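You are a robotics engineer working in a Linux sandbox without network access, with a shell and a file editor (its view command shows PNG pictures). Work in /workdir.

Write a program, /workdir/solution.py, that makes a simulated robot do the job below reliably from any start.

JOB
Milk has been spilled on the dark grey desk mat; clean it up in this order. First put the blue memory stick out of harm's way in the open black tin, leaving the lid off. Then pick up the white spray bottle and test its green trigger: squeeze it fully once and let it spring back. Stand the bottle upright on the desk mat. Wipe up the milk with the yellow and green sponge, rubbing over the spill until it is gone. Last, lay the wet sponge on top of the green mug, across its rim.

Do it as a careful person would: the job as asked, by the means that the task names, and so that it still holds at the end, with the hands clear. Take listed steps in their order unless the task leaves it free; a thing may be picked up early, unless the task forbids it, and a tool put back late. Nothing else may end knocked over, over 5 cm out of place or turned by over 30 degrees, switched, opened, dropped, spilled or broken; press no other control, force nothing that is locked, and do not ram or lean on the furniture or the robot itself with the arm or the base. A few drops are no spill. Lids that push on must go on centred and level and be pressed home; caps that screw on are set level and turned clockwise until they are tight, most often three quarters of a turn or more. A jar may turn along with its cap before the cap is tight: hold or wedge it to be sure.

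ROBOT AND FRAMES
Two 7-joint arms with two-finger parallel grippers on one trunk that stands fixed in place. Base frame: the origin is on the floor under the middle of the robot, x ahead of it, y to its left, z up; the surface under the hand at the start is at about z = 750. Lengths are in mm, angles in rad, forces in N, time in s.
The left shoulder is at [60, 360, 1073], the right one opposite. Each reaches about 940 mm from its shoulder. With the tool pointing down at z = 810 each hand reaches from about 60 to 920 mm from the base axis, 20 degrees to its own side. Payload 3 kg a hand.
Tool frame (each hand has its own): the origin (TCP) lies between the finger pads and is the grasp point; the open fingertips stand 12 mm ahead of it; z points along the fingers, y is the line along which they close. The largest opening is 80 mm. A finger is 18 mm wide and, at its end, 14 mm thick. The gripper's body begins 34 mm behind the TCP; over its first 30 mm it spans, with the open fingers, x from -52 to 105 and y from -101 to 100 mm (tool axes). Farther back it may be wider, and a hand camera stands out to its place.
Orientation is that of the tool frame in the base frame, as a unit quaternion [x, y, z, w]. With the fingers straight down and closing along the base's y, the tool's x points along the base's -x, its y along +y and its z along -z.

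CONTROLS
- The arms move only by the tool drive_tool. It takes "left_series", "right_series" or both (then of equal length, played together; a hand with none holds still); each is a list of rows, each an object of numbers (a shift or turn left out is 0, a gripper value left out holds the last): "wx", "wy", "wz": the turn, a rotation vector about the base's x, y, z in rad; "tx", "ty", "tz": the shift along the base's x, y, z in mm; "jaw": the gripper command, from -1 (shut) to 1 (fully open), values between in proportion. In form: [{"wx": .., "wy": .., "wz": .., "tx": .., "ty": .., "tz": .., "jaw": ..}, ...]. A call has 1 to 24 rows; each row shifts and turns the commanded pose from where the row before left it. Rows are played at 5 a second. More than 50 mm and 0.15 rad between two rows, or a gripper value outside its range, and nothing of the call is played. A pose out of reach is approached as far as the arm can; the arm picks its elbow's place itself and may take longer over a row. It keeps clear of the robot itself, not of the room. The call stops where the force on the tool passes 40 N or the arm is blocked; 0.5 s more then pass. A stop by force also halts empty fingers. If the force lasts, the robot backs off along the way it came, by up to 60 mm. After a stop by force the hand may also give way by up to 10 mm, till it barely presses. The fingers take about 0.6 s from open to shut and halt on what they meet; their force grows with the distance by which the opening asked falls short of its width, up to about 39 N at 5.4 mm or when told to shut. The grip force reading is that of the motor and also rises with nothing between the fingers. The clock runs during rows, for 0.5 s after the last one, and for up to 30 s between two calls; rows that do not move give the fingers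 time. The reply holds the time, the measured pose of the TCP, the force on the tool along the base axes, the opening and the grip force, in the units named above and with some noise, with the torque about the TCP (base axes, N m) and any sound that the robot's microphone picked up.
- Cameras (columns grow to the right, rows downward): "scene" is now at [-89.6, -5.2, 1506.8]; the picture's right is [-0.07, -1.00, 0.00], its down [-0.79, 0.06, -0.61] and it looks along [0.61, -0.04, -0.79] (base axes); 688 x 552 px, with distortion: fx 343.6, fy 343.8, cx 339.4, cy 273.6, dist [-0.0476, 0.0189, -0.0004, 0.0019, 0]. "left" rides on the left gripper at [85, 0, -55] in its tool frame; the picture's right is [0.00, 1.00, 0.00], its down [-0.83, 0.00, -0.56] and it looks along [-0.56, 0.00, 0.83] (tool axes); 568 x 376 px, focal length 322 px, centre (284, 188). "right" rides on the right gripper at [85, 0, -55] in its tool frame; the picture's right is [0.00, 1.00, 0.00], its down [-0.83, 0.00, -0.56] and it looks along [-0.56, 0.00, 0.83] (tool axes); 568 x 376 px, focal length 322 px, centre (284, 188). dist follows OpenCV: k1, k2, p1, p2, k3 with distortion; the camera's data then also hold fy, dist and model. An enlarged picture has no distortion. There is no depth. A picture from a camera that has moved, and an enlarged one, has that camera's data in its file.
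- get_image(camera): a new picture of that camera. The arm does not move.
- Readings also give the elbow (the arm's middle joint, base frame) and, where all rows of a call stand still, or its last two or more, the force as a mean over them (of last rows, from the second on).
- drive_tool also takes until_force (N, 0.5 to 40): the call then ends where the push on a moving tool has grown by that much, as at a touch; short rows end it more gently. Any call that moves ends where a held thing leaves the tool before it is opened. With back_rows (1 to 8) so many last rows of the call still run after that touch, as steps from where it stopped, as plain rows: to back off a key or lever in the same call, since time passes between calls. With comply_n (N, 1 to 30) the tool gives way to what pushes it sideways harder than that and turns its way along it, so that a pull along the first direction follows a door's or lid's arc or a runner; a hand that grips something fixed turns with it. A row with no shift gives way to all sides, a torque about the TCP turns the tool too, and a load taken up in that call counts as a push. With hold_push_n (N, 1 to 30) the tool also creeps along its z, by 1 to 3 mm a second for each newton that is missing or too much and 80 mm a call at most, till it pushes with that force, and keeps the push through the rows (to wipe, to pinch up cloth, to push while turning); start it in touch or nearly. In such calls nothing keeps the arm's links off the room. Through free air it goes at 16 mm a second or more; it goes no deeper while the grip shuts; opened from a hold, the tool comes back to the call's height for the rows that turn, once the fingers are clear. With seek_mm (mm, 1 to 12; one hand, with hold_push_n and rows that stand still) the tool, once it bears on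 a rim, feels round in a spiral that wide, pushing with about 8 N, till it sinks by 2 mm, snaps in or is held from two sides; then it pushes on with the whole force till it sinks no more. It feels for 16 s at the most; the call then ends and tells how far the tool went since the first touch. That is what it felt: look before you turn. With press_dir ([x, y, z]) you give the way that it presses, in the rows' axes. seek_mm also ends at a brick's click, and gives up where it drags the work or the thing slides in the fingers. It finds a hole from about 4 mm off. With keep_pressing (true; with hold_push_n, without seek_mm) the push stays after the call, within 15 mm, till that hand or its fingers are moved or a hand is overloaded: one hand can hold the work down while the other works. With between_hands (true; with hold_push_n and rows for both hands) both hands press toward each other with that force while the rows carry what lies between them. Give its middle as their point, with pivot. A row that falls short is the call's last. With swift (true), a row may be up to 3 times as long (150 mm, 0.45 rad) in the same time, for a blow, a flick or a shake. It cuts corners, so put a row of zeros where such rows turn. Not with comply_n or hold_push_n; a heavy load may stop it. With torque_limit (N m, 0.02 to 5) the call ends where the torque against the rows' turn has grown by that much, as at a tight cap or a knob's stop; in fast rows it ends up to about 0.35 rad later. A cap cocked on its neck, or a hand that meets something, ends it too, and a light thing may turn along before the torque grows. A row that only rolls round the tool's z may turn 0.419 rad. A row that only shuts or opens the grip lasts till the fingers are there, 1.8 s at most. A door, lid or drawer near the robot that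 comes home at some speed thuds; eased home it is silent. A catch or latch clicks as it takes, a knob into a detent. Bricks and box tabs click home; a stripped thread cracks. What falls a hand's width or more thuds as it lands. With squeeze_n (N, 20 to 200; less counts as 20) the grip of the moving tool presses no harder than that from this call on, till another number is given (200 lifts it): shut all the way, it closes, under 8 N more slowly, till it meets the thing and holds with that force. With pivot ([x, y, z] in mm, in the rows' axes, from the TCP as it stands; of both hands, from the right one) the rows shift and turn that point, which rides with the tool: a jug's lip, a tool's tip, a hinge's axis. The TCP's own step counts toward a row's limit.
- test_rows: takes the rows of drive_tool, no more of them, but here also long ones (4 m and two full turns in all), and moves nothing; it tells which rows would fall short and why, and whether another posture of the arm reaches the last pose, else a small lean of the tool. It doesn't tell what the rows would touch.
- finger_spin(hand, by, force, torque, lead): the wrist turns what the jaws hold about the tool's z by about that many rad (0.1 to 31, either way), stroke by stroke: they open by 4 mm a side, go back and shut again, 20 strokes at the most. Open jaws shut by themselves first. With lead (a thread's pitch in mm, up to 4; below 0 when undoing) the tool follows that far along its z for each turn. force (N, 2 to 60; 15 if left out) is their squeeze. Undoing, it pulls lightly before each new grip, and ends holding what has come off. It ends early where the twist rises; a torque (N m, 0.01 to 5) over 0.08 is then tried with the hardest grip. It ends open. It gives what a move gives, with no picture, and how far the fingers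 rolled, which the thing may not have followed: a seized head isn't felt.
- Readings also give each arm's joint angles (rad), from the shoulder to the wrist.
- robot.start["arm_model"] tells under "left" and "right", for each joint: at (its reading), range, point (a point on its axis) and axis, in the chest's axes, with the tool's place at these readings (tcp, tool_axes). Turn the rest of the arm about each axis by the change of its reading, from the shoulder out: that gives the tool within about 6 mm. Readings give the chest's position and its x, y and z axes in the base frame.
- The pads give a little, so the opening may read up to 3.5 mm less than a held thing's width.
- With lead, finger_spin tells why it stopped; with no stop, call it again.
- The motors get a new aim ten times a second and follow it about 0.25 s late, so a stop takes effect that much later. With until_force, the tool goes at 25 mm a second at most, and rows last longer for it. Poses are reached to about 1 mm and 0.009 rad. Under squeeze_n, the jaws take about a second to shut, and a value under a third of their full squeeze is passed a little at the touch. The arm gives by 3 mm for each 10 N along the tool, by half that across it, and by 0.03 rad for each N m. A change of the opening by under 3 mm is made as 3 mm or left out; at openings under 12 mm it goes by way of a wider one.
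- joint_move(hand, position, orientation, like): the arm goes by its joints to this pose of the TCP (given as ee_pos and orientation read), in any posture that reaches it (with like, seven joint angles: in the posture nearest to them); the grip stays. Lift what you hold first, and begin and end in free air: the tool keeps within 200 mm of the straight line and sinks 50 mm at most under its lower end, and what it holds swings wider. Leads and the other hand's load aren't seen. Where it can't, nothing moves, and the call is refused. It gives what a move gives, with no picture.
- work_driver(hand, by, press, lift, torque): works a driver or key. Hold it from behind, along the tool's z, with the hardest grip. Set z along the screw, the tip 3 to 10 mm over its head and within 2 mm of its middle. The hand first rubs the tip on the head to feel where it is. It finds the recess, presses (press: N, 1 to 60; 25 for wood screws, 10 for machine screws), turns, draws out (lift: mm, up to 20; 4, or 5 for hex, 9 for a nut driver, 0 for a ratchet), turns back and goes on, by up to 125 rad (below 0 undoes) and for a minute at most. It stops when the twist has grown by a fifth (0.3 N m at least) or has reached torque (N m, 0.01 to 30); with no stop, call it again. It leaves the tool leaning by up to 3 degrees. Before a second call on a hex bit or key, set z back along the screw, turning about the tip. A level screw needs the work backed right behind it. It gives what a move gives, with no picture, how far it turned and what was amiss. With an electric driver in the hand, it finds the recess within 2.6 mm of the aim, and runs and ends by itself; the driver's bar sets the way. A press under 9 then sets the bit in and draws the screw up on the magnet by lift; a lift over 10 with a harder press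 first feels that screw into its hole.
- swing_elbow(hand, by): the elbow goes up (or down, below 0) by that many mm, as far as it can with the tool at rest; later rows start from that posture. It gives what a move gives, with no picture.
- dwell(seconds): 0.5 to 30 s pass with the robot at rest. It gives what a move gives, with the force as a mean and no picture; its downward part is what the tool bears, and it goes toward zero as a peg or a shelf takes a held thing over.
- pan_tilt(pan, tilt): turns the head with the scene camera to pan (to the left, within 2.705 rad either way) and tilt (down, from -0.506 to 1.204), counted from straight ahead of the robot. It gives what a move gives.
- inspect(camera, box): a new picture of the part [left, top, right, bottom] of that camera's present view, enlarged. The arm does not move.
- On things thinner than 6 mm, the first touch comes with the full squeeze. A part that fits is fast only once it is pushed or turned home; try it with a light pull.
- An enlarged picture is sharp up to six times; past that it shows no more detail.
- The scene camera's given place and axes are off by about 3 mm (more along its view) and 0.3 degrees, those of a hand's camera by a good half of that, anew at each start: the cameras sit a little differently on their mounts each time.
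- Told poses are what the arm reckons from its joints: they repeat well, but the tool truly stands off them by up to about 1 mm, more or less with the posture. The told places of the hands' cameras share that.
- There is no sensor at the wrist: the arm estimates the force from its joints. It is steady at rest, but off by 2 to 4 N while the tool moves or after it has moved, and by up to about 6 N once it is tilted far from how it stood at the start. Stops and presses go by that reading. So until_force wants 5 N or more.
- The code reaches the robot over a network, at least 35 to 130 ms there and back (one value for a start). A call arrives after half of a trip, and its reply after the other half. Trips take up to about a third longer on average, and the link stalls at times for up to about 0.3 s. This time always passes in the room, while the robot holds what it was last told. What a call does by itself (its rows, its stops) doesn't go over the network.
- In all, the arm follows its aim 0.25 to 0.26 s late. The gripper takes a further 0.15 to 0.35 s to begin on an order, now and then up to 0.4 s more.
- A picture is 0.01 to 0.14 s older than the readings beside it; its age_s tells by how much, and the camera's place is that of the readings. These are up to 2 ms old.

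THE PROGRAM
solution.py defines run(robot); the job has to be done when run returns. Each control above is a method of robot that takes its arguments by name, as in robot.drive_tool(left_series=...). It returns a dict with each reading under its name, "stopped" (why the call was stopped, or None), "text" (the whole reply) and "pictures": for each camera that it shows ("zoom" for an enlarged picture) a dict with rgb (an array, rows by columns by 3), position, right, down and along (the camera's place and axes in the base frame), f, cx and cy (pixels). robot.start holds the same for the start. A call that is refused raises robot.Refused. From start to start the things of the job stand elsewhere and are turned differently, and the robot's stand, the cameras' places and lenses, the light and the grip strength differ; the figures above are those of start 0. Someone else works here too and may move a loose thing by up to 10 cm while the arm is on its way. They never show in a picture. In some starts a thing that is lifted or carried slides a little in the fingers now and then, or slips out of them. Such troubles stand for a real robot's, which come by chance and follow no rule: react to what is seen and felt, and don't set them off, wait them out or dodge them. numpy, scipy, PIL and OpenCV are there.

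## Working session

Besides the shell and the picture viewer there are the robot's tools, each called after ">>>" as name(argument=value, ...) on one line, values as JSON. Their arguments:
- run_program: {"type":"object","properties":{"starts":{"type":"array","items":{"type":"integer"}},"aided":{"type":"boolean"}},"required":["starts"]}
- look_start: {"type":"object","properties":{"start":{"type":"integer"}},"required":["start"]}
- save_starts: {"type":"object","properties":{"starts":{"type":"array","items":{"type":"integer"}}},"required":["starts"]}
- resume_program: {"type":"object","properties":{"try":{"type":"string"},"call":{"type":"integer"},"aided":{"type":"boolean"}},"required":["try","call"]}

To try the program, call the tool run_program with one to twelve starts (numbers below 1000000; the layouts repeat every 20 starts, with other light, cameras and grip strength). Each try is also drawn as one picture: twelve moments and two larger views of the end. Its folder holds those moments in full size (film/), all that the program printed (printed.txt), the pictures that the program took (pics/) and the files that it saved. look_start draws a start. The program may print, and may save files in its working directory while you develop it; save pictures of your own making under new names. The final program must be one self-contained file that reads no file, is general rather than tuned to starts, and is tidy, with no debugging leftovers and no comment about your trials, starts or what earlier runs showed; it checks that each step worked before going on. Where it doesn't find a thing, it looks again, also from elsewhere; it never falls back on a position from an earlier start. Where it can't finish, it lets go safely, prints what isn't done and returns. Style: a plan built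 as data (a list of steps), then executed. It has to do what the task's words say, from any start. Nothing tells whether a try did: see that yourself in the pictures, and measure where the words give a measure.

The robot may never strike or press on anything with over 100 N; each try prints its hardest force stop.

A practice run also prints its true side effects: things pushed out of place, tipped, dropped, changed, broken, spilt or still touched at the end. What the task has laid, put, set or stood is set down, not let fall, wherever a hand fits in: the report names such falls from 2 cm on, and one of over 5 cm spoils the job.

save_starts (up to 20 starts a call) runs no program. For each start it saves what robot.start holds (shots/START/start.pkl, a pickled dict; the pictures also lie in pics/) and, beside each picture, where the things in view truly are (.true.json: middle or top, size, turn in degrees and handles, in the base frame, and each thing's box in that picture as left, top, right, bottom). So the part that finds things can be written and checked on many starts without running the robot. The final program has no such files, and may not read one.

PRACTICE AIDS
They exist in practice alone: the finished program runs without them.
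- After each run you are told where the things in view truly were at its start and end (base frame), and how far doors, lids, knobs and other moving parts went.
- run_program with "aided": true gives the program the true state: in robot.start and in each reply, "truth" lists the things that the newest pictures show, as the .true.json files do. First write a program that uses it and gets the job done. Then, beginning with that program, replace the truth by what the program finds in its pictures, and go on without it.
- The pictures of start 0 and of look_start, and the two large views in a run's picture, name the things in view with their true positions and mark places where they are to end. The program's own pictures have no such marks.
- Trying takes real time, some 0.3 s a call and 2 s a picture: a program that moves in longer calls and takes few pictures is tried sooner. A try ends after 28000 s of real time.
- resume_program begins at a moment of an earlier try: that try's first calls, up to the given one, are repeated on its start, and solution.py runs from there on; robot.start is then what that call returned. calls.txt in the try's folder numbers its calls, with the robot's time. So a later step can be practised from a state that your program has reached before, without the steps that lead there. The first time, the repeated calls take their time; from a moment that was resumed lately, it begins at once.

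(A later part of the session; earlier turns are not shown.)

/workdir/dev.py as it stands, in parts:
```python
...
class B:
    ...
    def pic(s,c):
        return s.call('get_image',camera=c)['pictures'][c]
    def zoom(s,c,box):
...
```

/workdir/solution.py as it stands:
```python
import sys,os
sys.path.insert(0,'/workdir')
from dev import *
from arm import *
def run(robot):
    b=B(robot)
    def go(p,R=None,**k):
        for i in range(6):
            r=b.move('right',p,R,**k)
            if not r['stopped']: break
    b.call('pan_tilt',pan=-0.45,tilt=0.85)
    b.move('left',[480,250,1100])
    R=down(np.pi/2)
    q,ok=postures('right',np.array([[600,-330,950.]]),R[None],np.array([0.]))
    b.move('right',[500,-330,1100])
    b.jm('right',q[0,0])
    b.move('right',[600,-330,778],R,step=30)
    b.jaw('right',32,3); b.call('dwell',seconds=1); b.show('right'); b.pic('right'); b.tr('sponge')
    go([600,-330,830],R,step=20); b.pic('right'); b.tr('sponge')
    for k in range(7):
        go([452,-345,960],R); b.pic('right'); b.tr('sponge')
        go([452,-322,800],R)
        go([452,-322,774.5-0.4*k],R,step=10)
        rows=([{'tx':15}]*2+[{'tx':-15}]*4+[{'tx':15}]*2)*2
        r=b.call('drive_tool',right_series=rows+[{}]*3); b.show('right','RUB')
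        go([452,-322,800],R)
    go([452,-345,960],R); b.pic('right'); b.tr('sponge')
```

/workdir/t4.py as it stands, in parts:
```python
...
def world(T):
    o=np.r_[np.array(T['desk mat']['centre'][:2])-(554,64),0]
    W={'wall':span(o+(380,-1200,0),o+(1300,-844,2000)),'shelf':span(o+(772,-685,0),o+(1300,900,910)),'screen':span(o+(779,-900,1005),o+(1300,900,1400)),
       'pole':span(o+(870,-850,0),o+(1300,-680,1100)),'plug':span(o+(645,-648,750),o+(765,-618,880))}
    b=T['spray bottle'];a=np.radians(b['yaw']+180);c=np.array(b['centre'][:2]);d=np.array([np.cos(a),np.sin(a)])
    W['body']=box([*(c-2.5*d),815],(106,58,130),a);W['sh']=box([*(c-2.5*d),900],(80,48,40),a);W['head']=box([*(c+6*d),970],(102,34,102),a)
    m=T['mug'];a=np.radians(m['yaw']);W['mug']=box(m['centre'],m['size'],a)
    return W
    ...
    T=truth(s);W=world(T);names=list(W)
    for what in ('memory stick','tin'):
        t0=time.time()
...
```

```bash
mkdir -p /workdir/src && cd /workdir/src && cat > p0_head.py <<'EOF'
"""Clean up spilled milk at a desk with a two-armed robot.

The memory stick goes into the tin, the spray bottle is tested and stood on the mat, the milk is
wiped up and the sponge is laid across the mug. Lengths are in mm, angles in rad, places in the base frame.
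"""
from collections import namedtuple
from itertools import product

import cv2
import numpy as np
from scipy.spatial.transform import Rotation

DESK, MAT = 750.0, 754.0
UP = np.array([0.0, 0.0, 1.0])


class Setback(Exception):
    """A step did not work out and has to be tried again."""


def heading(yaw):
    return np.array([np.cos(yaw), np.sin(yaw), 0.0])


def tool_axes(z, x):
    return np.column_stack([x, np.cross(z, x), z])


def down(yaw, pitch=0.0, roll=0.0):
    """Fingers down with the hand camera on the side of yaw, then leaned about the tool's y and x."""
    return tool_axes(-UP, heading(yaw)) @ Rotation.from_euler("yx", [pitch, roll]).as_matrix()


def wrapped(angle, period=2 * np.pi):
    return (angle + period / 2) % period - period / 2

EOF
cat > p1_arm.py <<'EOF'

# ---------------------------------------------------------------- the arms' geometry

SHOULDER = np.array([60.0, -360.0, 1073.0])
MIRROR = np.array([1.0, -1.0, 1.0, 1.0])
LINKS = [(0, 0, 0), (0, 0, -1), (0, 316, 1), (82.5, 0, 1), (-82.5, 384, -1), (0, 0, 1), (88, 0, 1)]
SENSE = np.array([1.0, 1, 1, -1, 1, -1, 1])
ZERO = np.array([0, 0, 0, 0, 0, np.pi, np.pi])
FLANGE_TO_TCP = 207.0
LOW = np.array([-2.862, -1.728, -2.862, 0.105, -2.862, -0.576, -3.648])
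HIGH = np.array([2.862, 1.728, 2.862, 3.037, 2.862, 3.124, 2.077])

# The hull of the right arm as balls (link, x, y, z, radius); link 6 is the tool frame.
HULL = np.array(
    [(2, 0, 0, -80, 60), (2, 82, 52, 0, 60), (2, 82, 15, 0, 60), (2, 35, 30, -30, 58),
     (3, 0, 0, 15, 60), (3, 0, 0, 52, 60), (3, -82, 95, 0, 58), (3, -82, 60, 0, 58), (3, -40, 30, 30, 58),
     (4, 0, 0, -250, 56), (4, 0, 0, -215, 56), (4, 0, 35, -180, 50), (4, 0, 68, -150, 42),
     (4, 0, 85, 0, 50), (4, 0, 45, 0, 50),
     (5, 0, 0, 0, 50), (5, 45, 0, 5, 50), (5, 88, -15, 0, 48), (5, 88, 40, 0, 48),
     (6, 0, 0, -128, 47), (6, 0, -55, -122, 32), (6, 0, 55, -122, 32), (6, 85, 0, -57, 22),
     (6, 55, 0, -85, 18), (6, -36, 0, -52, 18), (6, 0, -88, -46, 14), (6, 0, 88, -46, 14)]
    + [(4, x, y, z, 29) for x in (-14, 14) for y, z in ((92, -118), (98, -85), (100, -50))]
    + [(6, 0, y, z, 31) for y in (-72, -36, 0, 36, 72) for z in (-64, -95)], float)


def link_frames(hand, q):
    """The seven link frames, the last being the tool's, for any array of joint angles."""
    angle = np.asarray(q, float) * SENSE + ZERO
    frame = np.eye(4)
    frame[:3, 3] = SHOULDER
    frames = []
    for i, (a, d, twist) in enumerate(LINKS):
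        c, s, flat = np.cos(angle[..., i]), np.sin(angle[..., i]), 1 - abs(twist)
        step = np.zeros(c.shape + (4, 4))
        step[..., :3, 0] = np.stack([c, s * flat, s * twist], -1)
        step[..., :3, 1] = np.stack([-s, c * flat, c * twist], -1)
        step[..., 2], step[..., 3] = (0, -twist, flat, 0), (a, -d * twist, d * flat, 1)
        frame = frame @ step
        frames.append(frame)
    frame[..., :3, 3] += FLANGE_TO_TCP * frame[..., :3, 2]
    frames = np.stack(frames, -3)
    return frames * np.outer(MIRROR, MIRROR) if hand == "left" else frames


def finger_balls(opening):
    return [(0, side * (opening / 2 + out), z, r) for side in (-1, 1) for out, z, r in ((7, 1, 12), (15, -20, 13))]


def hull_balls(hand, q, extra):
    """Centres and radii of the arm's hull, with extra balls (x, y, z, radius) that ride with the tool."""
    table = np.vstack([HULL] + [np.r_[6, ball] for ball in extra])
    local = np.c_[table[:, 1:4], np.ones(len(table))]
    if hand == "left":
        local[:len(HULL)] *= MIRROR
    frames = link_frames(hand, q)[..., table[:, 0].astype(int), :3, :]
    return np.einsum("...ij,...j->...i", frames, local), table[:, 4]


def block(centre, size, yaw=0.0, rounding=0.0):
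    """An obstacle: an upright box whose upright edges may be rounded."""
    return (*centre, size[0] / 2 - rounding, size[1] / 2 - rounding, size[2] / 2, yaw, rounding)


def gap(centres, radii, blocks):
    """The least distance of any of the balls from any of the blocks; below zero they overlap."""
    least = np.inf
    for x, y, z, half_x, half_y, half_z, yaw, rounding in blocks:
        dx, dy, c, s = centres[..., 0] - x, centres[..., 1] - y, np.cos(yaw), np.sin(yaw)
        a, b = abs(c * dx + s * dy) - half_x, abs(c * dy - s * dx) - half_y
        side = np.hypot(np.maximum(a, 0), np.maximum(b, 0)) + np.minimum(np.maximum(a, b), 0) - rounding
        over = abs(centres[..., 2] - z) - half_z
        distance = np.hypot(np.maximum(side, 0), np.maximum(over, 0)) + np.minimum(np.maximum(side, over), 0)
        least = np.minimum(least, (distance - radii).min(-1))
    return least


def reach(hand, q, pos, rot, rounds=3, frozen=()):
    """Joint angles for a tool pose by the least motion from q, as drive_tool finds them, and whether it is reached."""
    q = np.array(q, float)
    sense = SENSE * (-1 if hand == "left" else 1)
    sense[list(frozen)] = 0
    for left in range(rounds, -1, -1):
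        frames = link_frames(hand, q)
        tool = frames[..., 6, :3, :]
        twist = np.cross(tool[..., :3], np.broadcast_to(rot, tool[..., :3].shape), axis=-2).sum(-1) / 2
        error = np.concatenate([(pos - tool[..., 3]) / 300, twist], -1)
        if left:
            axes = frames[..., :3, 2] * sense[:, None]
            jacobian = np.concatenate([np.cross(axes, tool[..., None, :, 3] - frames[..., :3, 3]) / 300, axes], -1)
            square = np.swapaxes(jacobian, -1, -2) @ jacobian + 1e-4 * np.eye(6)
            step = (jacobian @ np.linalg.solve(square, error[..., None]))[..., 0]
            q += step / np.maximum(1, abs(step).max(-1, keepdims=True) / 0.4)
    there = ((tool[..., :3] * rot).sum((-1, -2)) > 2.9) & (np.linalg.norm(error, axis=-1) < 0.005)
    return q, there & (q > LOW + 0.1).all(-1) & (q < HIGH - 0.1).all(-1)


def postures(hand, pos, rot, swivels):
    """Joint angles for each tool pose, with the upper arm turned to the swivel that goes with it."""
    own = pos * (MIRROR[:3] if hand == "left" else 1) - SHOULDER
    q = np.tile([0, 0.3, 0, 2.0, 0, 0.85, 0], (len(pos), 1))
    q[:, 2] = swivels
    q[:, 0] = np.arctan2(own[:, 1], own[:, 0]) - 0.9 * swivels
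    turn = np.swapaxes(link_frames(hand, q)[:, 6, :3, :3], 1, 2) @ rot
    roll = np.arctan2(turn[:, 1, 0] - turn[:, 0, 1], turn[:, 0, 0] + turn[:, 1, 1])
    q[:, 6] = -roll if hand == "left" else roll
    q, _ = reach(hand, q, pos, rot, 14, frozen=[2])
    middle = (LOW[6] + HIGH[6]) / 2
    q[:, 6] = wrapped(q[:, 6] - middle) + middle
    return reach(hand, q, pos, rot, 0)


def route(start, goal, clearance, scale, toll, margin=35.0):
    """Waypoints from start to goal that keep clear, by refining random detours. None if there is no way.

    scale is a sizeable step in each coordinate; toll rates points that are clear but unwelcome."""
    def rate(vias, samples):
        knots = np.concatenate([np.tile(start, (len(vias), 1, 1)), vias, np.tile(goal, (len(vias), 1, 1))], 1)
        share = np.linspace(0, 1, samples)[:, None]
        path = (knots[:, :-1, None] * (1 - share) + knots[:, 1:, None] * share).reshape(len(vias), -1, len(start))
        room = clearance(path)
        length = np.linalg.norm(np.diff(knots, axis=1) / scale, axis=-1).sum(1)
        crowding = np.maximum(0, margin - room) ** 2 / 100 + np.maximum(0, needed + 2 - room) * 3
        return length + (crowding + toll(path)).mean(1), room.min(1)

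    needed = min(0.6 * margin, clearance(start) - 5, clearance(goal) - 5)
    straight = start + np.outer([1 / 3, 2 / 3], goal - start)
    if rate(straight[None], 20)[1][0] >= min(margin, clearance(start) - 2, clearance(goal) - 2):
        return [goal]
    random = np.random.default_rng(0)
    for boldness in (0.5, 1.0, 1.5, 2.0):
        best, spread = straight[None], boldness * np.array([scale, scale])
        for _ in range(14):
            tried = np.concatenate([best, best[random.integers(len(best), size=90)]
                                    + spread * random.normal(size=(90, *straight.shape))])
            best, spread = tried[np.argsort(rate(tried, 10)[0])[:8]], spread * 0.8
        safe = rate(best, 40)[1] >= needed
        if safe.any():
            return [*best[safe.argmax()], goal]
    return None

EOF
cat > p3_job.py <<'EOF'

# ---------------------------------------------------------------- moving

class Arm:
    """One arm: its readings and its moves."""

    def __init__(self, job, hand):
        self.job, self.hand = job, hand
        self.load = []

    def reading(self, name):
        return self.job.reading[f"{self.hand}_{name}"]

    pos = property(lambda self: np.array(self.reading("ee_pos")))
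    rot = property(lambda self: Rotation.from_quat(self.reading("orientation")).as_matrix())
    q = property(lambda self: np.array(self.reading("joint angles")))
    width = property(lambda self: self.reading("gripper_width"))
    grip = property(lambda self: self.reading("grasp_force"))

    def drive(self, rows, **options):
        """Play rows; returns why the robot stopped, or None."""
        for first in range(0, len(rows), 24):
            series = [{key: float(value) for key, value in row.items()} for row in rows[first:first + 24]]
            stopped = self.job.call("drive_tool", **{f"{self.hand}_series": series}, **options)["stopped"]
            if stopped:
                return stopped
        return None

    def line(self, pos, rot=None, step=25.0, **options):
        """Go straight to a pose; returns why the robot stopped, or None."""
        shift = pos - self.pos
        turn = np.zeros(3) if rot is None else Rotation.from_matrix(rot @ self.rot.T).as_rotvec()
        count = int(np.ceil(max(1, np.linalg.norm(shift) / step, np.linalg.norm(turn) / 0.1)))
        row = dict(zip(("tx", "ty", "tz", "wx", "wy", "wz"), np.r_[shift, turn] / count))
        return self.drive([row] * count, **options)

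    def glide(self, pos, rot=None, step=25.0):
        """Go straight to a pose through free air."""
        for _ in range(4):
            stopped = self.line(pos, rot, step)
            if not stopped or "left the tool" not in stopped or self.grip < 3:
                break
        if stopped:
            raise Setback(f"the {self.hand} arm was stopped: {stopped}")

    def jaws(self, opening, **options):
        self.drive([{"jaw": opening / 40 - 1}, {}, {}], **options)

    def clearance(self, q, blocks, opening=None):
        extra = finger_balls(self.width if opening is None else opening) + self.load
        return gap(*hull_balls(self.hand, q, extra), blocks)

    def choose(self, poses, blocks, opening, rise, tolls=0.0, enough=35.0):
        """The best of some poses (pos, rot), to be reached straight down from rise above.

        Returns its number and the joint angles at the top."""
        swivels = np.linspace(-1.2, 1.2, 9)
        number = np.repeat(np.arange(len(poses)), len(swivels))
        pos, rot = (np.array(part)[number] for part in zip(*poses))
        q, fine = postures(self.hand, pos, rot, np.tile(swivels, len(poses)))
        room = self.clearance(q, blocks, opening)
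        for height in np.linspace(0, rise, int(rise // 30) + 2)[1:]:
            q, there = reach(self.hand, q, pos + height * UP, rot, 2)
            fine, room = fine & there, np.minimum(room, self.clearance(q, blocks, opening))
        merit = np.minimum(room, enough) - np.broadcast_to(tolls, len(poses))[number]
        merit -= 2 * abs(q[:, 2]) + abs(q - self.q).max(1)
        best = np.where(fine, merit, -np.inf).argmax()
        note("choose", number[best], room[best], q[best])
        if not fine[best] or room[best] < 2:
            raise Setback("there is no room for the hand")
        return number[best], q[best]

    def travel(self, goal):
        """Go by the joints to a posture, round everything that is known."""
        blocks = self.job.blocks() + [block((600, 0, DESK - 50), (2000, 3000, 100))]

        def toll(q):
            return 100 * np.maximum(0, np.maximum(LOW + 0.1 - q, q - HIGH + 0.1)).sum(-1)

        way = route(self.q, goal, lambda q: self.clearance(q, blocks), np.array([0.4] * 6 + [0.8]), toll)
        if way is None:
            raise Setback(f"there is no free way for the {self.hand} arm")
        note("travel", len(way))
        for q in way:
            tool = link_frames(self.hand, q)[6]
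            stopped = self.job.call("joint_move", hand=self.hand, position=tool[:3, 3].tolist(), like=q.tolist(),
                                    orientation=Rotation.from_matrix(tool[:3, :3]).as_quat().tolist())["stopped"]
            if stopped:
                raise Setback(f"the {self.hand} arm was stopped: {stopped}")

    def go(self, pos, rot):
        """Go to a pose in free air, in whatever posture suits it."""
        self.travel(self.choose([(pos, rot)], self.job.blocks(), self.width, 0)[1])

EOF
cat > aided_job.py <<'EOF'

Pose = namedtuple("Pose", "pos yaw")
# Furniture and fixed clutter from the mat's front right corner: lowest and highest corner.
ROOM = [((16, -900, 0), (900, -468, 2000)), ((408, -309, 0), (900, 1300, 910)), ((415, -520, 1005), (900, 1300, 1400)),
        ((506, -470, 0), (900, -300, 1100)), ((281, -272, 750), (401, -242, 880)), ((243, -290, 750), (365, -226, 776)),
        ((98, 117, 750), (226, 201, 795)), ((195, 240, 750), (380, 800, 788))]
import pickle
def note(*a): print('   ',*[np.round(x,2) if isinstance(x,(float,np.ndarray,np.floating)) else x for x in a])
class Job:
    def __init__(self, robot):
        self.robot, self.reading = robot, robot.start
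        self.left, self.right = Arm(self, "left"), Arm(self, "right")
        self.known = {}; self.shots=[]; self.n=0
        self.learn(robot.start,'start')
    def learn(self,r,tag):
        seen=set()
        for t in r.get('truth',[]):
            n=t['name']
            if n=='memory stick' and (n in seen or t['centre'][0]<330): continue
            seen.add(n); c=np.array(t['centre'],float); y=np.radians(t.get('yaw') or 0); p=None
            if n=='desk mat': self.corner=np.r_[c[:2]-(190,440),0]
            if n=='memory stick':
                k,p='stick',Pose(np.r_[c[:2],c[2]-4],y+np.pi/2)
                if k in self.known and np.linalg.norm(p.pos-self.known[k].pos)>30 and not self.right.load:
                    note('OTHER STICK?',c,t['yaw'])
                    if abs(t['yaw']-172)<1.1 or not self.is_blue(r,t): continue
            if n=='tin': k,p='tin',Pose(np.r_[c[:2],750],y)
            if n=='spray bottle': k,p='bottle',Pose(np.r_[c[:2],c[2]-135]-2.5*heading(y+np.pi),y+np.pi)
            if n=='mug': k,p='mug',Pose(np.r_[c[:2],750]-19*heading(y),y)
            if n=='sponge':
                cs=np.array(t['corners']); e=[cs[1]-cs[0],cs[2]-cs[1]]; e=max(e,key=np.linalg.norm); k,p='sponge',Pose(np.r_[c[:2],c[2]-16],np.arctan2(e[1],e[0]))
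            if p is not None:
                if k in self.known and np.linalg.norm(p.pos-self.known[k].pos)>3: note('MOVED',tag,k,self.known[k].pos,'->',p.pos,p.yaw,'tilt',t.get('tilt'),'tcp',self.right.pos)
                self.known[k]=p
    def is_blue(self,r,t):
        for p in r['pictures'].values():
            l,tp,rr,b=t['box']; im=p['rgb'][max(tp,0):b+1,max(l,0):rr+1].astype(float)
            return im.size and ((im[...,2]>1.5*im[...,0]+10).mean()>0.1)
    def call(self, name, **k):
        r = getattr(self.robot, name)(**k); self.n+=1
        if "clock" in r: self.reading = r
        if r['stopped']: note('STOP',self.n,name,r['stopped'],self.right.pos,self.right.width,self.right.grip)
        if 'ound' in r['text'] or 'thud' in r['text']: note('SOUND',self.n,[l for l in r['text'].split('\n') if 'ound' in l or 'thud' in l])
        return r
    def look(self,cam,tag,box=None):
        r=self.call('get_image',camera=cam) if box is None else self.call('inspect',camera=cam,box=[int(b) for b in box])
        self.learn(r,tag); p=dict(list(r['pictures'].values())[0]); rgb=p.pop('rgb')
        self.shots.append(dict(tag=tag,cam=cam,n=self.n,pic=p,truth=r.get('truth'),known={k:tuple(v) for k,v in self.known.items()},corner=self.corner,
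            read={k:v for k,v in self.reading.items() if k not in('pictures','truth','text')}))
        pickle.dump(self.shots,open('shots.pkl','wb'))
    def blocks(self, without=()):
        out=[block(self.corner+np.add(a,b)/2,np.subtract(b,a)) for a,b in ROOM]
        K={k:v for k,v in self.known.items() if k not in without and k not in self.held}
        if 'bottle' in K:
            p,y=K['bottle']
            out+=[block(p+65*UP,(106,58,130),y,24),block(p+150*UP,(82,48,40),y,20),block(p+198*UP,(44,38,56),y,18),block(p+248*UP+9*heading(y),(100,25,44),y,6),block(p+215*UP+42*heading(y),(16,14,30),y)]
        if 'mug' in K:
            p,y=K['mug']; out+=[block(p+48*UP,(80,80,96),y,40),block(p+55*UP+58*heading(y),(40,16,70),y)]
        if 'sponge' in K:
            p,y=K['sponge']; out+=[block(p+16*UP,(90,60,32),y)]
        return out
    held=()

def survey(job):
    R,L=job.right,job.left
    L.glide(np.r_[L.pos[:2],max(L.pos[2],1100)]); L.glide(np.array([400,280,1100.]),step=45)
    R.glide(np.r_[R.pos[:2],max(R.pos[2],1140)])
    job.call('pan_tilt',pan=-0.55,tilt=0.75)
    job.look('scene','first')
    R.go(np.array([380,-600,1140.]),down(np.pi))
    job.look('scene','survey'); job.look('scene','surveyzoom',(230,170,520,400)); job.look('right','survey')

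def hover(job,name,plan):
    for i in range(4):
        was=job.known[name]
        poses,tolls,opening,rise,blocks=plan(was)
        k,q=job.right.choose(poses,blocks,opening,rise,tolls)
        job.right.travel(q)
        job.look('right','hover_'+name); job.look('scene','hover_'+name)
        if np.linalg.norm(job.known[name].pos-was.pos)<5: return poses[k]
    raise Setback('keeps moving')

def stick(job):
    R=job.right; R.jaws(34)
    def plan(p):
        C=list(product((np.pi,0),np.radians([0,-10,10,-20,20])))
        return [(np.r_[p.pos[:2],DESK+13.5+9*abs(np.sin(b))],down(p.yaw+a,b)) for a,b in C],[30*abs(b) for a,b in C],34,100,job.blocks()
    pos,rot=hover(job,'stick',plan)
    R.glide(pos+20*UP,rot); job.look('right','low_stick'); R.line(pos,rot,step=6,until_force=7); note('at',R.pos,pos)
    R.jaws(0); note('grip',R.width,R.grip); job.look('right','grip_stick')
    R.load=[(x,0,8,10) for x in (-20,0,20)]
    R.glide(pos+100*UP); job.look('right','held_stick'); note('grip',R.width,R.grip)
    def plan(p):
        C=list(product((0,np.pi),np.radians([0,-18,18,-35,35]),np.radians([0,-10,10,-20,20]),np.radians([0,-10,10]),(0,-10,10)))
        return [(p.pos+14.5*UP+s*heading(p.yaw),down(p.yaw+f+a,b,c)) for f,a,b,c,s in C],[8*abs(a)+30*abs(b)+30*abs(c)+abs(s)/5 for f,a,b,c,s in C],24,100,job.blocks()
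    pos,rot=hover(job,'tin',plan); note('grip',R.width,R.grip)
    R.glide(pos+35*UP,rot); job.look('right','low_tin'); R.line(pos-UP,rot,step=5,until_force=6); note('at',R.pos,pos)
    R.jaws(23); R.load=[]; R.glide(pos+100*UP); job.look('right','in_tin')

def bottle(job):
    R,L=job.right,job.left
    R.jaws(70)
    def plan(p): return [(p.pos+250*UP,down(p.yaw+f)) for f in (np.pi,0)],0,70,90,job.blocks(['bottle'])
    pos,rot=hover(job,'bottle',plan)
    R.glide(pos,rot,15); job.look('right','low_bottle'); R.jaws(0); note('grip',R.width,R.grip)
    p=job.known['bottle']; job.held=['bottle']
    R.glide(pos+22*UP,step=8); note('lift',R.reading('force')); job.look('right','held_bottle')
    spot=job.corner+(106,346,MAT+22)
    blocks=job.blocks()
    local=np.array([(x,z,29) for x in (-25,0,25) for z in (20,60,100)])
    def clear(s):
        c=s[...,None,:3]+np.stack([local[:,0]*np.cos(s[...,None,3]),local[:,0]*np.sin(s[...,None,3]),local[:,1]+0*s[...,None,3]],-1)
        return gap(c,local[:,2],blocks)
    q7=R.q[6]+0.9
    turns=[wrapped(np.pi-p.yaw)+k*2*np.pi for k in (-1,0,1)]
    turn=min((t for t in turns if LOW[6]+0.3<q7-t<HIGH[6]-0.3),key=abs)
    s0=np.r_[p.pos+22*UP,p.yaw]
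    way=route(s0,np.r_[spot,p.yaw+turn],clear,np.array([60,60,8,0.6]),lambda s:np.maximum(0,s0[2]-s[...,2])+np.maximum(0,job.corner[0]+40-s[...,0])/5,25)
    note('way',np.array(way))
    for a,b in zip([s0]+way,way):
        d=b-a; n=int(np.ceil(max(np.linalg.norm(d[:3])/20,abs(d[3])/0.1,1)))
        s=R.drive([dict(tx=d[0]/n,ty=d[1]/n,tz=d[2]/n,wz=d[3]/n)]*n)
        note('carry',R.pos,R.q,R.width,R.reading('force'))
        if s: job.look('scene','lost'); job.look('right','lost'); raise Setback(s)
    job.look('right','carried_bottle'); job.look('scene','carried_bottle')
    foot=R.pos-250*UP; nose=heading(np.pi); side=np.array([0,1.,0])
    rot=tool_axes(-side,-UP); at=foot+207*UP+16*nose
    q,ok=reach('left',[0.45,0.22,0,2.37,1.96,1.34,-2.64],at+110*side,rot,10); note(q,ok)
    L.travel(q); job.look('left','trigger_far')
    L.glide(at+60*side,rot); job.look('left','trigger_near')
    L.glide(at,rot,15); job.look('left','trigger_at')
    L.jaws(66)
    L.drive([dict(jaw=w/40-1,tx=1.6) for w in (62.5,59,55.5,52)]+[dict(jaw=48/40-1),{},{}]); note('squeeze',L.width,L.grip,L.reading('force'),R.reading('force'))
    job.look('left','trigger_in'); note([ (t['name'],t.get('now'),t.get('tilt')) for t in job.shots[-1]['truth'] if 'spray' in t['name']])
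    L.drive([dict(jaw=w/40-1,tx=-1.6) for w in (55.5,59,62.5,66)]+[dict(jaw=1),{},{}])
    L.glide(at+110*side); job.look('left','trigger_out'); note([ (t['name'],t.get('now'),t.get('tilt')) for t in job.shots[-1]['truth'] if 'spray' in t['name']])
    L.glide(at+300*side+80*UP,step=40)
    R.line(R.pos-30*UP,step=5,until_force=6); note('down',R.pos,R.reading('force'))
    R.jaws(60); job.held=(); R.glide(R.pos+90*UP); job.look('right','stood'); job.look('scene','stood')

def sponge(job):
    R=job.right
    R.jaws(80)
    milk=job.corner+(88,54,MAT)
    R.go(job.corner+(130,0,1000),down(np.pi)); job.look('right','survey2'); job.look('scene','survey2')
    def plan(p): return [(p.pos+24*UP,down(p.yaw+f)) for f in (np.pi,0)],0,80,110,job.blocks(['sponge'])
    pos,rot=hover(job,'sponge',plan)
    R.glide(pos,rot,15); job.look('right','low_sponge'); R.jaws(32); job.call('dwell',seconds=0.5); note('grip',R.width,R.grip); job.held=['sponge']
    R.load=[(x,0,8,22) for x in (-28,0,28)]
    R.glide(pos+50*UP,step=15); job.look('right','held_sponge')
    yaw=np.pi/2
    R.travel(R.choose([(milk+20*UP,down(yaw))],job.blocks(),33,70)[1])
    for k in range(3):
        R.glide(milk+(0,-12,200),down(yaw)); job.look('right','milk'); job.look('scene','milk')
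        R.glide(milk+45*UP); R.glide(milk+20.5*UP,step=10)
        for j in range(2):
            R.drive(([{'tx':15}]*2+[{'tx':-15}]*4+[{'tx':15}]*2)*2+[{}]*3); note('rub',R.pos,R.reading('force'),R.width,R.grip)
        R.glide(milk+60*UP)
    R.glide(milk+(0,-12,200),down(yaw)); job.look('right','milk'); job.look('scene','milk')
    m=job.known['mug']
    R.go(m.pos+(-70,0,260),down(np.pi)); job.look('right','before_mug')
    def plan(p): return [(p.pos+(95+24)*UP,down(np.pi))],0,60,60,job.blocks(['mug'])
    pos,rot=hover(job,'mug',plan)
    R.glide(pos-2*UP,rot,8); note('on mug',R.pos,R.reading('force'))
    R.jaws(80); R.load=[]; job.held=(); R.glide(R.pos+100*UP); job.look('right','on_mug'); job.look('scene','on_mug')

def run(robot):
    np.set_printoptions(precision=2,suppress=True,linewidth=160)
    job=Job(robot)
    for step in (survey,stick,bottle,sponge):
        print(step.__name__,job.n)
        try: step(job)
        except Setback as e:
            print('SETBACK',e); job.look('scene','fail'); job.look('right','fail'); return
    print('done',job.reading['clock'])
EOF
cat p0_head.py p1_arm.py p3_job.py aided_job.py > ../solution.py; cd ..; python -c "import solution"
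```

```text
(no output)
```

>>> run_program(starts=[0,1], aided=true)

```text
start 0: the program ran to its end; ended at 146 s after 114 calls; force stops 0; side effects: none; picture: runs/011_start0/film.png
truly, at the start (base frame, mm): memory stick middle [648.0, -717.0, 754.0], turned 165.0 degrees; tin middle [450.0, -616.0, 758.0], turned -18.0 degrees; spray bottle middle [493.0, -474.0, 885.0], turned 167.0 degrees; spray bottle trigger middle [529.0, -482.0, 975.0], turned to -0.0 degrees (shut 0.0, open 20.0); desk mat middle [554.0, 64.0, 752.0], turned -90.0 degrees; sponge middle [600.0, -330.0, 770.0]; mug middle [648.0, -465.0, 797.0], turned 97.0 degrees; tablet middle [835.0, 95.0, 1000.0], turned -90.0 degrees; curved monitor middle [881.0, 104.0, 1142.0], turned -90.0 degrees; battery pack middle [240.0, -920.0, 785.0], turned 173.0 degrees; number pad one key middle [615.0, -48.0, 777.0], slid to -0.0 (shut 0.0, open 4.0); right arrow key middle [594.0, -26.0, 777.0], slid to -0.0 (shut 0.0, open 4.0); number pad zero key middle [597.0, -59.0, 777.0], slid to -0.0 (shut 0.0, open 4.0); number pad two key middle [617.0, -67.0, 777.0], slid to -0.0 (shut 0.0, open 4.0); number pad four key middle [634.0, -46.0, 777.0], slid to -0.0 (shut 0.0, open 4.0); down arrow key middle [592.0, -7.0, 777.0], slid to -0.0 (shut 0.0, open 4.0)
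truly, at the end (base frame, mm): memory stick middle [648.0, -717.0, 754.0], turned 165.0 degrees; tin middle [450.0, -617.0, 758.0], turned -18.0 degrees; spray bottle middle [466.0, -31.0, 889.0], turned 0.0 degrees; spray bottle trigger middle [429.0, -31.0, 979.0], turned to -0.0 degrees (shut 0.0, open 20.0); desk mat middle [554.0, 64.0, 752.0], turned -90.0 degrees; sponge middle [650.0, -484.0, 861.0]; mug middle [648.0, -465.0, 797.0], turned 97.0 degrees; monitor power key middle [795.0, -366.0, 1027.0], slid to -0.0 (shut 0.0, open 2.0); drive cord middle [812.0, -577.0, 846.0]; tablet cord middle [777.0, -359.0, 832.0]; drive plug middle [704.0, -627.0, 781.0], turned -167.0 degrees; tablet plug middle [657.0, -637.0, 781.0], turned -167.0 degrees; external drive middle [875.0, -450.0, 853.0], turned -90.0 degrees; usb hub middle [667.0, -635.0, 762.0], turned -167.0 degrees; spare keyboard middle [844.0, -397.0, 763.0], turned -91.0 degrees; pen middle [796.0, -223.0, 912.0], turned -2.0 degrees
truly, parts that move: spray bottle trigger turns from 0 (shut) to 20 (open) degrees: -0 at the start, -0 to 20 on the way, -0 at the end; number pad one key slides from 0 (shut) to 4 (open) mm: -0 at the start, -0 to -0 on the way, -0 at the end; right arrow key slides from 0 (shut) to 4 (open) mm: -0 at the start, -0 to -0 on the way, -0 at the end; number pad zero key slides from 0 (shut) to 4 (open) mm: -0 at the start, -0 to -0 on the way, -0 at the end; number pad two key slides from 0 (shut) to 4 (open) mm: -0 at the start, -0 to -0 on the way, -0 at the end; number pad four key slides from 0 (shut) to 4 (open) mm: -0 at the start, -0 to -0 on the way, -0 at the end; down arrow key slides from 0 (shut) to 4 (open) mm: -0 at the start, -0 to -0 on the way,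 -0 at the end; control key slides from 0 (shut) to 4 (open) mm: -0 at the start, -0 to -0 on the way, -0 at the end
   carry [ 403.7 -170.5 1024.2] [-0.22 -0.54  0.7   2.62  0.41  0.99 -0.96] 23.9 [0.8, -1.1, -8.7]
    carry [ 470.3  -29.4 1025.4] [-0.87 -0.23  1.5   2.2   0.27  0.97  0.48] 23.9 [0.4, -1.6, -8.2]
    MOVED carried_bottle bottle [ 489.56 -473.44  771.  ] -> [470.5  -29.96 775.  ] 3.16 tilt 0 tcp [ 470.3  -29.4 1025.4]
    [ 0.32  0.14 -0.12  2.56  1.76  1.5  -2.71] True
    travel 1
    squeeze 50.5 20.7 [-0.7, 5.2, -1.6] [-0.7, -0.4, -6.8]
    [('spray bottle', None, 1), ('spray bottle trigger', 20.0, None)]
    [('spray bottle', None, 1), ('spray bottle trigger', -0.0, None)]
    STOP 59 drive_tool stopped in row 6 (right hand): the force on the tool changed by as much as was asked; the commanded pose now lies on the row's line, as far along as the tool got [ 469.5  -29.5 1004.3] 23.9 38.4
    down [ 469.5  -29.5 1004.3] [-0.9, -1.0, -7.0]
    MOVED stood bottle [469.5 -30.  776. ] -> [467.5 -31.  754. ] 3.14 tilt 0 tcp [ 470.   -29.6 1094.4]
sponge 63
    choose 0 187.32 [-0.04 -0.24 -0.    2.54  0.    0.85 -0.04]
    travel 1
    choose 1 19.23 [ 0.06  0.26 -0.    2.26  0.    0.63  1.63]
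    travel 1
    STOP 73 drive_tool stopped in row 2 (right hand): the held thing left the tool; the commanded pose is now the measured one [ 600.4 -329.6  778.6] 26.2 16.0
    grip 33.2 9.5
    MOVED held_sponge sponge [ 600. -330.  754.] -> [ 600. -330.  801.] 1.57 tilt None tcp [ 600.  -329.5  828. ]
    choose 0 14.4 [ 0.1   0.05  0.    2.75 -0.    0.35  1.67]
    travel 1
    MOVED milk sponge [ 600. -330.  801.] -> [ 452. -334.  927.] 1.57 tilt None tcp [ 452.1 -334.2  953.8]
    rub [ 451.5 -322.2  775.9] [-4.2, -2.3, 4.9] 33.4 9.7
    rub [ 451.4 -322.5  775.9] [-4.8, -1.4, 3.6] 33.4 10.0
    rub [ 451.6 -322.1  775.3] [-4.9, -0.2, 4.7] 33.4 10.1
    rub [ 450.8 -321.9  775.2] [-6.4, 0.0, 4.4] 33.4 10.3
    rub [ 450.2 -321.4  775.3] [-5.1, -1.3, 4.8] 33.4 10.4
    rub [ 450.1 -321.9  775.1] [-7.5, -1.2, 5.8] 33.4 10.9
    choose 0 134.01 [-0.23  0.03 -0.    2.2  -0.    0.91 -0.23]
    travel 1
    MOVED before_mug sponge [ 453. -334.  927.] -> [ 580. -484.  983.] 3.14 tilt None tcp [ 579.9 -484.2 1009.8]
    choose 0 43.91 [-0.21  0.34 -0.    2.    0.    0.8  -0.21]
    travel 1
    MOVED hover_mug sponge [ 580. -484.  983.] -> [ 650. -484.  903.] -3.13 tilt None tcp [ 650.1 -483.6  929.1]
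    on mug [ 650.9 -483.6  867.8] [0.1, -1.5, 2.5]
    MOVED on_mug sponge [ 650. -484.  903.] -> [ 650. -484.  845.] 3.14 tilt None tcp [ 649.6 -484.2  966.7]
done 145.3

start 1: the program ran to its end; ended at 159 s after 114 calls; force stops 0; side effects: pick tin tipped; pick tin was pushed out of place; pick tin was dropped, not set down; picture: runs/011_start1/film.png
truly, at the start (base frame, mm): memory stick middle [698.0, -717.0, 754.0], turned 165.0 degrees; tin middle [551.0, -604.0, 758.0], turned -30.0 degrees; spray bottle middle [470.0, -476.0, 885.0], turned 106.0 degrees; spray bottle trigger middle [480.0, -512.0, 975.0], turned to -0.0 degrees (shut 0.0, open 20.0); desk mat middle [604.0, 64.0, 752.0], turned -90.0 degrees; sponge middle [650.0, -330.0, 770.0]; mug middle [599.0, -459.0, 797.0], turned -177.0 degrees; battery pack middle [135.0, -935.0, 785.0], turned 166.0 degrees; battery pack middle [290.0, -920.0, 785.0], turned 173.0 degrees; battery pack middle [235.0, -975.0, 785.0], turned -156.0 degrees; memory stick middle [60.0, -944.0, 754.0], turned -20.0 degrees; solid state drive middle [-70.0, -894.0, 808.0], turned 180.0 degrees; right arrow key middle [644.0, -26.0, 777.0], slid to -0.0 (shut 0.0, open 4.0); down arrow key middle [642.0, -7.0, 777.0], slid to -0.0 (shut 0.0, open 4.0); left arrow key middle [640.0, 12.0, 777.0], slid to -0.0 (shut 0.0, open 4.0); number pad zero key middle [647.0, -59.0, 777.0], slid to -0.0 (shut 0.0, open 4.0)
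truly, at the end (base frame, mm): memory stick middle [695.0, -715.0, 754.0], turned 156.0 degrees; tin middle [526.0, -435.0, 779.0], turned -81.0 degrees; spray bottle middle [519.0, -32.0, 889.0], turned 0.0 degrees; spray bottle trigger middle [482.0, -32.0, 979.0], turned to -0.0 degrees (shut 0.0, open 20.0); desk mat middle [604.0, 64.0, 752.0], turned -90.0 degrees; sponge middle [618.0, -458.0, 861.0]; mug middle [599.0, -459.0, 797.0], turned -177.0 degrees; monitor power key middle [845.0, -366.0, 1027.0], slid to -0.0 (shut 0.0, open 2.0); tablet cord middle [827.0, -359.0, 832.0]; tablet plug middle [707.0, -637.0, 781.0], turned -167.0 degrees; drive plug middle [754.0, -626.0, 781.0], turned -167.0 degrees; usb hub middle [717.0, -635.0, 762.0], turned -167.0 degrees; right mouse button middle [612.0, -235.0, 779.0], slid to -0.0 (shut 0.0, open 1.0); drive cord middle [862.0, -577.0, 846.0]; mouse wheel middle [612.0, -221.0, 782.0], turned to -0.0 degrees (shut 0.0, open 360.0); system key middle [617.0, 275.0, 777.0], slid to -0.0 (shut 0.0, open 4.0)
truly, parts that move: spray bottle trigger turns from 0 (shut) to 20 (open) degrees: -0 at the start, -0 to 20 on the way, -0 at the end; right arrow key slides from 0 (shut) to 4 (open) mm: -0 at the start, -0 to -0 on the way, -0 at the end; down arrow key slides from 0 (shut) to 4 (open) mm: -0 at the start, -0 to -0 on the way, -0 at the end; left arrow key slides from 0 (shut) to 4 (open) mm: -0 at the start, -0 to -0 on the way, -0 at the end; number pad zero key slides from 0 (shut) to 4 (open) mm: -0 at the start, -0 to -0 on the way, -0 at the end; control key slides from 0 (shut) to 4 (open) mm: -0 at the start, -0 to -0 on the way, -0 at the end; system key slides from 0 (shut) to 4 (open) mm: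 -0 at the start, -0 to -0 on the way, -0 at the end; alt key slides from 0 (shut) to 4 (open) mm: -0 at the start, -0 to -0 on the way, -0 at the end
1  -0.41 -0.06  2.62 -0.03  0.94 -0.43] 24.0 [0.7, 0.0, -7.1]
    carry [ 455.  -125.4 1025.3] [ 0.55 -0.21 -0.02  2.43 -0.    0.92 -1.7 ] 24.0 [1.5, 0.0, -9.2]
    carry [ 521.1  -30.5 1025. ] [ 0.61  0.1   0.01  2.07  0.    0.97 -2.52] 24.0 [1.5, 1.8, -9.0]
    MOVED carried_bottle tin [ 513. -437.  750.] -> [ 526. -435.  750.] -1.41 tilt 90 tcp [ 521.1  -30.5 1025. ]
    MOVED carried_bottle bottle [ 468.31 -472.6   772.  ] -> [522.5 -30.  775. ] 3.14 tilt 0 tcp [ 521.1  -30.5 1025. ]
    [ 0.31  0.25 -0.13  2.41  1.75  1.51 -2.65] True
    travel 1
    squeeze 50.8 19.0 [2.4, -1.5, -3.4] [-0.2, 1.3, -7.7]
    [('spray bottle', None, 1), ('spray bottle trigger', 20.0, None)]
    [('spray bottle', None, 0), ('spray bottle trigger', -0.0, None)]
    STOP 59 drive_tool stopped in row 6 (right hand): the force on the tool changed by as much as was asked; the commanded pose now lies on the row's line, as far along as the tool got [ 521.1  -31.4 1003.9] 24.0 37.9
    down [ 521.1  -31.4 1003.9] [-0.4, 1.0, -6.5]
    MOVED stood bottle [521.5 -31.  775. ] -> [521.5 -32.  754. ] 3.14 tilt 0 tcp [ 520.8  -31.4 1094.1]
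sponge 63
    choose 0 146.62 [-0.03 -0.1  -0.    2.38 -0.    0.86 -0.03]
    travel 1
    choose 1 19.23 [ 0.05  0.38  0.    2.07 -0.    0.7   1.62]
    travel 1
    grip 34.2 9.6
    MOVED held_sponge sponge [ 650. -330.  754.] -> [ 649. -330.  801.] 1.57 tilt None tcp [ 649.3 -330.2  827. ]
    choose 0 14.4 [ 0.09  0.15 -0.    2.59  0.    0.4   1.66]
    travel 1
    MOVED milk sponge [ 649. -330.  801.] -> [ 502. -335.  927.] 1.57 tilt None tcp [ 502.1 -335.   953.3]
    rub [ 501.4 -321.7  775.6] [-3.4, -1.6, 3.7] 34.2 9.3
    rub [ 501.6 -321.5  775.8] [-3.1, 0.9, 3.8] 34.2 9.4
    rub [ 500.7 -321.7  775.9] [-3.9, 2.3, 3.5] 34.2 9.2
    rub [ 501.  -322.1  775.5] [-3.6, 0.4, 3.8] 34.2 9.7
    rub [ 501.  -322.7  775.6] [-2.8, 0.4, 4.1] 34.2 9.5
    rub [ 501.  -322.7  775.2] [-2.7, 1.1, 3.9] 34.2 9.3
    choose 0 134.01 [-0.2  -0.07 -0.    2.32 -0.    0.89 -0.2 ]
    travel 1
    MOVED before_mug sponge [ 503. -334.  928.] -> [ 548. -458.  984.] 3.14 tilt None tcp [ 548.  -458.  1010.1]
    choose 0 97.09 [-0.17  0.24  0.    2.15 -0.    0.75 -0.17]
    travel 1
    MOVED hover_mug sponge [ 548. -458.  984.] -> [ 618. -458.  903.] -3.13 tilt None tcp [ 617.9 -457.9  929.3]
    on mug [ 617.8 -457.8  867.8] [0.6, -1.1, 3.2]
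    MOVED on_mug sponge [ 618. -458.  902.] -> [ 618. -458.  845.] 3.13 tilt None tcp [ 617.7 -457.9  967.1]
done 158.7
```

```bash
cd /workdir && head -32 runs/011_start0/printed.txt | cut -c1-250; echo; head -40 runs/011_start1/printed.txt | cut -c1-250; ls runs/011_start0/pics | head -50 | grep png | tr '\n' ' '
```

```text
survey 0
    choose 0 141.0 [-0.64 -0.5  -0.    2.39 -0.    1.25 -0.64]
    travel 1
stick 9
    choose 5 16.23 [-0.55  0.67 -0.    1.64  0.    0.83 -1.85]
    travel 1
    STOP 16 drive_tool stopped in row 3 (right hand): the force on the tool changed by as much as was asked; the commanded pose now lies on the row's line, as far along as the tool got [ 647.5 -716.9  779. ] 34.0 0.0
    at [ 647.5 -716.9  779. ] [ 648.  -717.   763.5]
    grip 0.0 30.4
    grip 0.0 30.4
    choose 135 33.42 [-1.63  0.29  0.99  2.49 -0.48  0.54 -2.46]
    travel 1
    grip 0.0 30.5
    STOP 26 drive_tool stopped in row 8 (right hand): the force on the tool changed by as much as was asked; the commanded pose now lies on the row's line, as far along as the tool got [ 449.5 -616.4  766.2] 0.0 30.5
    at [ 449.5 -616.4  766.2] [ 450.  -616.   764.5]
bottle 29
    choose 1 181.73 [-0.26 -0.32 -0.    2.37 -0.    1.1  -3.17]
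    travel 3
    grip 23.9 38.9
    lift [1.1, -1.8, -7.7]
    MOVED held_bottle bottle [ 490.56 -473.44  750.  ] -> [ 489.56 -473.44  771.  ] 6.06 tilt 0 tcp [ 490.1 -473.6 1021.4]
    way [[ 418.41 -338.28  773.54    5.27]
 [ 403.74 -171.13  774.9     4.27]
 [ 470.    -30.    776.      3.14]]
    carry [ 417.8 -337.9 1022.6] [-0.19 -0.55  0.25  2.73  0.16  0.96 -2.21] 23.9 [1.3, -1.8, -7.3]
    carry [ 403.7 -170.5 1024.2] [-0.22 -0.54  0.7   2.62  0.41  0.99 -0.96] 23.9 [0.8, -1.1, -8.7]
    carry [ 470.3  -29.4 1025.4] [-0.87 -0.23  1.5   2.2   0.27  0.97  0.48] 23.9 [0.4, -1.6, -8.2]
    MOVED carried_bottle bottle [ 489.56 -473.44  771.  ] -> [470.5  -29.96 775.  ] 3.16 tilt 0 tcp [ 470.3  -29.4 1025.4]
    [ 0.32  0.14 -0.12  2.56  1.76  1.5  -2.71] True
    travel 1
    squeeze 50.5 20.7 [-0.7, 5.2, -1.6] [-0.7, -0.4, -6.8]
    [('spray bottle', None, 1), ('spray bottle trigger', 20.0, None)]

survey 0
    choose 0 140.41 [-0.64 -0.5  -0.    2.39 -0.    1.25 -0.64]
    travel 1
stick 9
    choose 5 16.23 [-0.51  0.81 -0.    1.4   0.    0.93 -1.82]
    travel 1
    STOP 16 drive_tool stopped in row 4 (right hand): the force on the tool changed by as much as was asked; the commanded pose now lies on the row's line, as far along as the tool got [ 699.6 -717.4  778.9] 34.2 0.2
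    at [ 699.6 -717.4  778.9] [ 698.  -717.   763.5]
    grip 0.0 28.3
    MOVED grip_stick stick [ 698. -717.  750.] -> [ 695. -715.  750.] 4.29 tilt 90 tcp [ 698.9 -716.6  778.8]
    grip 0.0 27.7
    choose 266 36.45 [-0.5   0.5  -0.01  1.89  0.19  1.11 -0.14]
    travel 1
    grip 0.0 28.0
    STOP 26 drive_tool stopped in row 8 (right hand): the force on the tool changed by as much as was asked; the commanded pose now lies on the row's line, as far along as the tool got [ 559.7 -609.1  770.5] 0.0 27.8
    at [ 559.7 -609.1  770.5] [ 559.66 -609.    764.5 ]
bottle 29
    choose 0 149.87 [-0.27 -0.39 -0.    2.43 -0.    1.1   1.02]
    travel 3
    MOVED hover_bottle tin [ 550. -602.  750.] -> [ 467. -469.  750.] -1.31 tilt 22 tcp [ 469.6 -473.2 1090.1]
    SOUND 36 ['heard: thud']
    MOVED low_bottle tin [ 467. -469.  750.] -> [ 513. -437.  750.] -1.41 tilt 66 tcp [ 469.6 -474.3 1000. ]
    grip 24.0 37.6
    lift [1.4, -1.5, -8.4]
    MOVED held_bottle bottle [ 469.31 -473.6   750.  ] -> [ 468.31 -472.6   772.  ] 4.99 tilt 0 tcp [ 469.1 -473.8 1021.8]
    way [[ 453.3  -347.65  775.61    6.77]
 [ 454.36 -125.4   775.82    8.52]
 [ 520.    -30.    776.      9.42]]
    carry [ 452.5 -347.2 1025. ] [ 0.1  -0.41 -0.06  2.62 -0.03  0.94 -0.43] 24.0 [0.7, 0.0, -7.1]
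    carry [ 455.  -125.4 1025.3] [ 0.55 -0.21 -0.02  2.43 -0.    0.92 -1.7 ] 24.0 [1.5, 0.0, -9.2]
    carry [ 521.1  -30.5 1025. ] [ 0.61  0.1   0.01  2.07  0.    0.97 -2.52] 24.0 [1.5, 1.8, -9.0]
    MOVED carried_bottle tin [ 513. -437.  750.] -> [ 526. -435.  750.] -1.41 tilt 90 tcp [ 521.1  -30.5 1025. ]
    MOVED carried_bottle bottle [ 468.31 -472.6   772.  ] -> [522.5 -30.  775. ] 3.14 tilt 0 tcp [ 521.1  -30.5 1025. ]
    [ 0.31  0.25 -0.13  2.41  1.75  1.51 -2.65] True
    travel 1
    squeeze 50.8 19.0 [2.4, -1.5, -3.4] [-0.2, 1.3, -7.7]
    [('spray bottle', None, 1), ('spray bottle trigger', 20.0, None)]
    [('spray bottle', None, 0), ('spray bottle trigger', -0.0, None)]
    STOP 59 drive_tool stopped in row 6 (right hand): the force on the tool changed by as much as was asked; the commanded pose now lies on the row's line, as far along as the tool got [ 521.1  -31.4 1003.9] 24.0 37.9
    down [ 521.1  -31.4 1003.9] [-0.4, 1.0, -6.5]
000_left.png 000_right.png 000_scene.png 006_scene.png 008_scene.png 009_zoom.png 010_right.png 013_right.png 014_scene.png 016_right.png 019_right.png 022_right.png 024_right.png 025_scene.png 027_right.png 032_right.png 038_right.png 039_scene.png 041_right.png 045_right.png 050_right.png 051_scene.png 053_left.png 056_left.png 058_left.png 
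```

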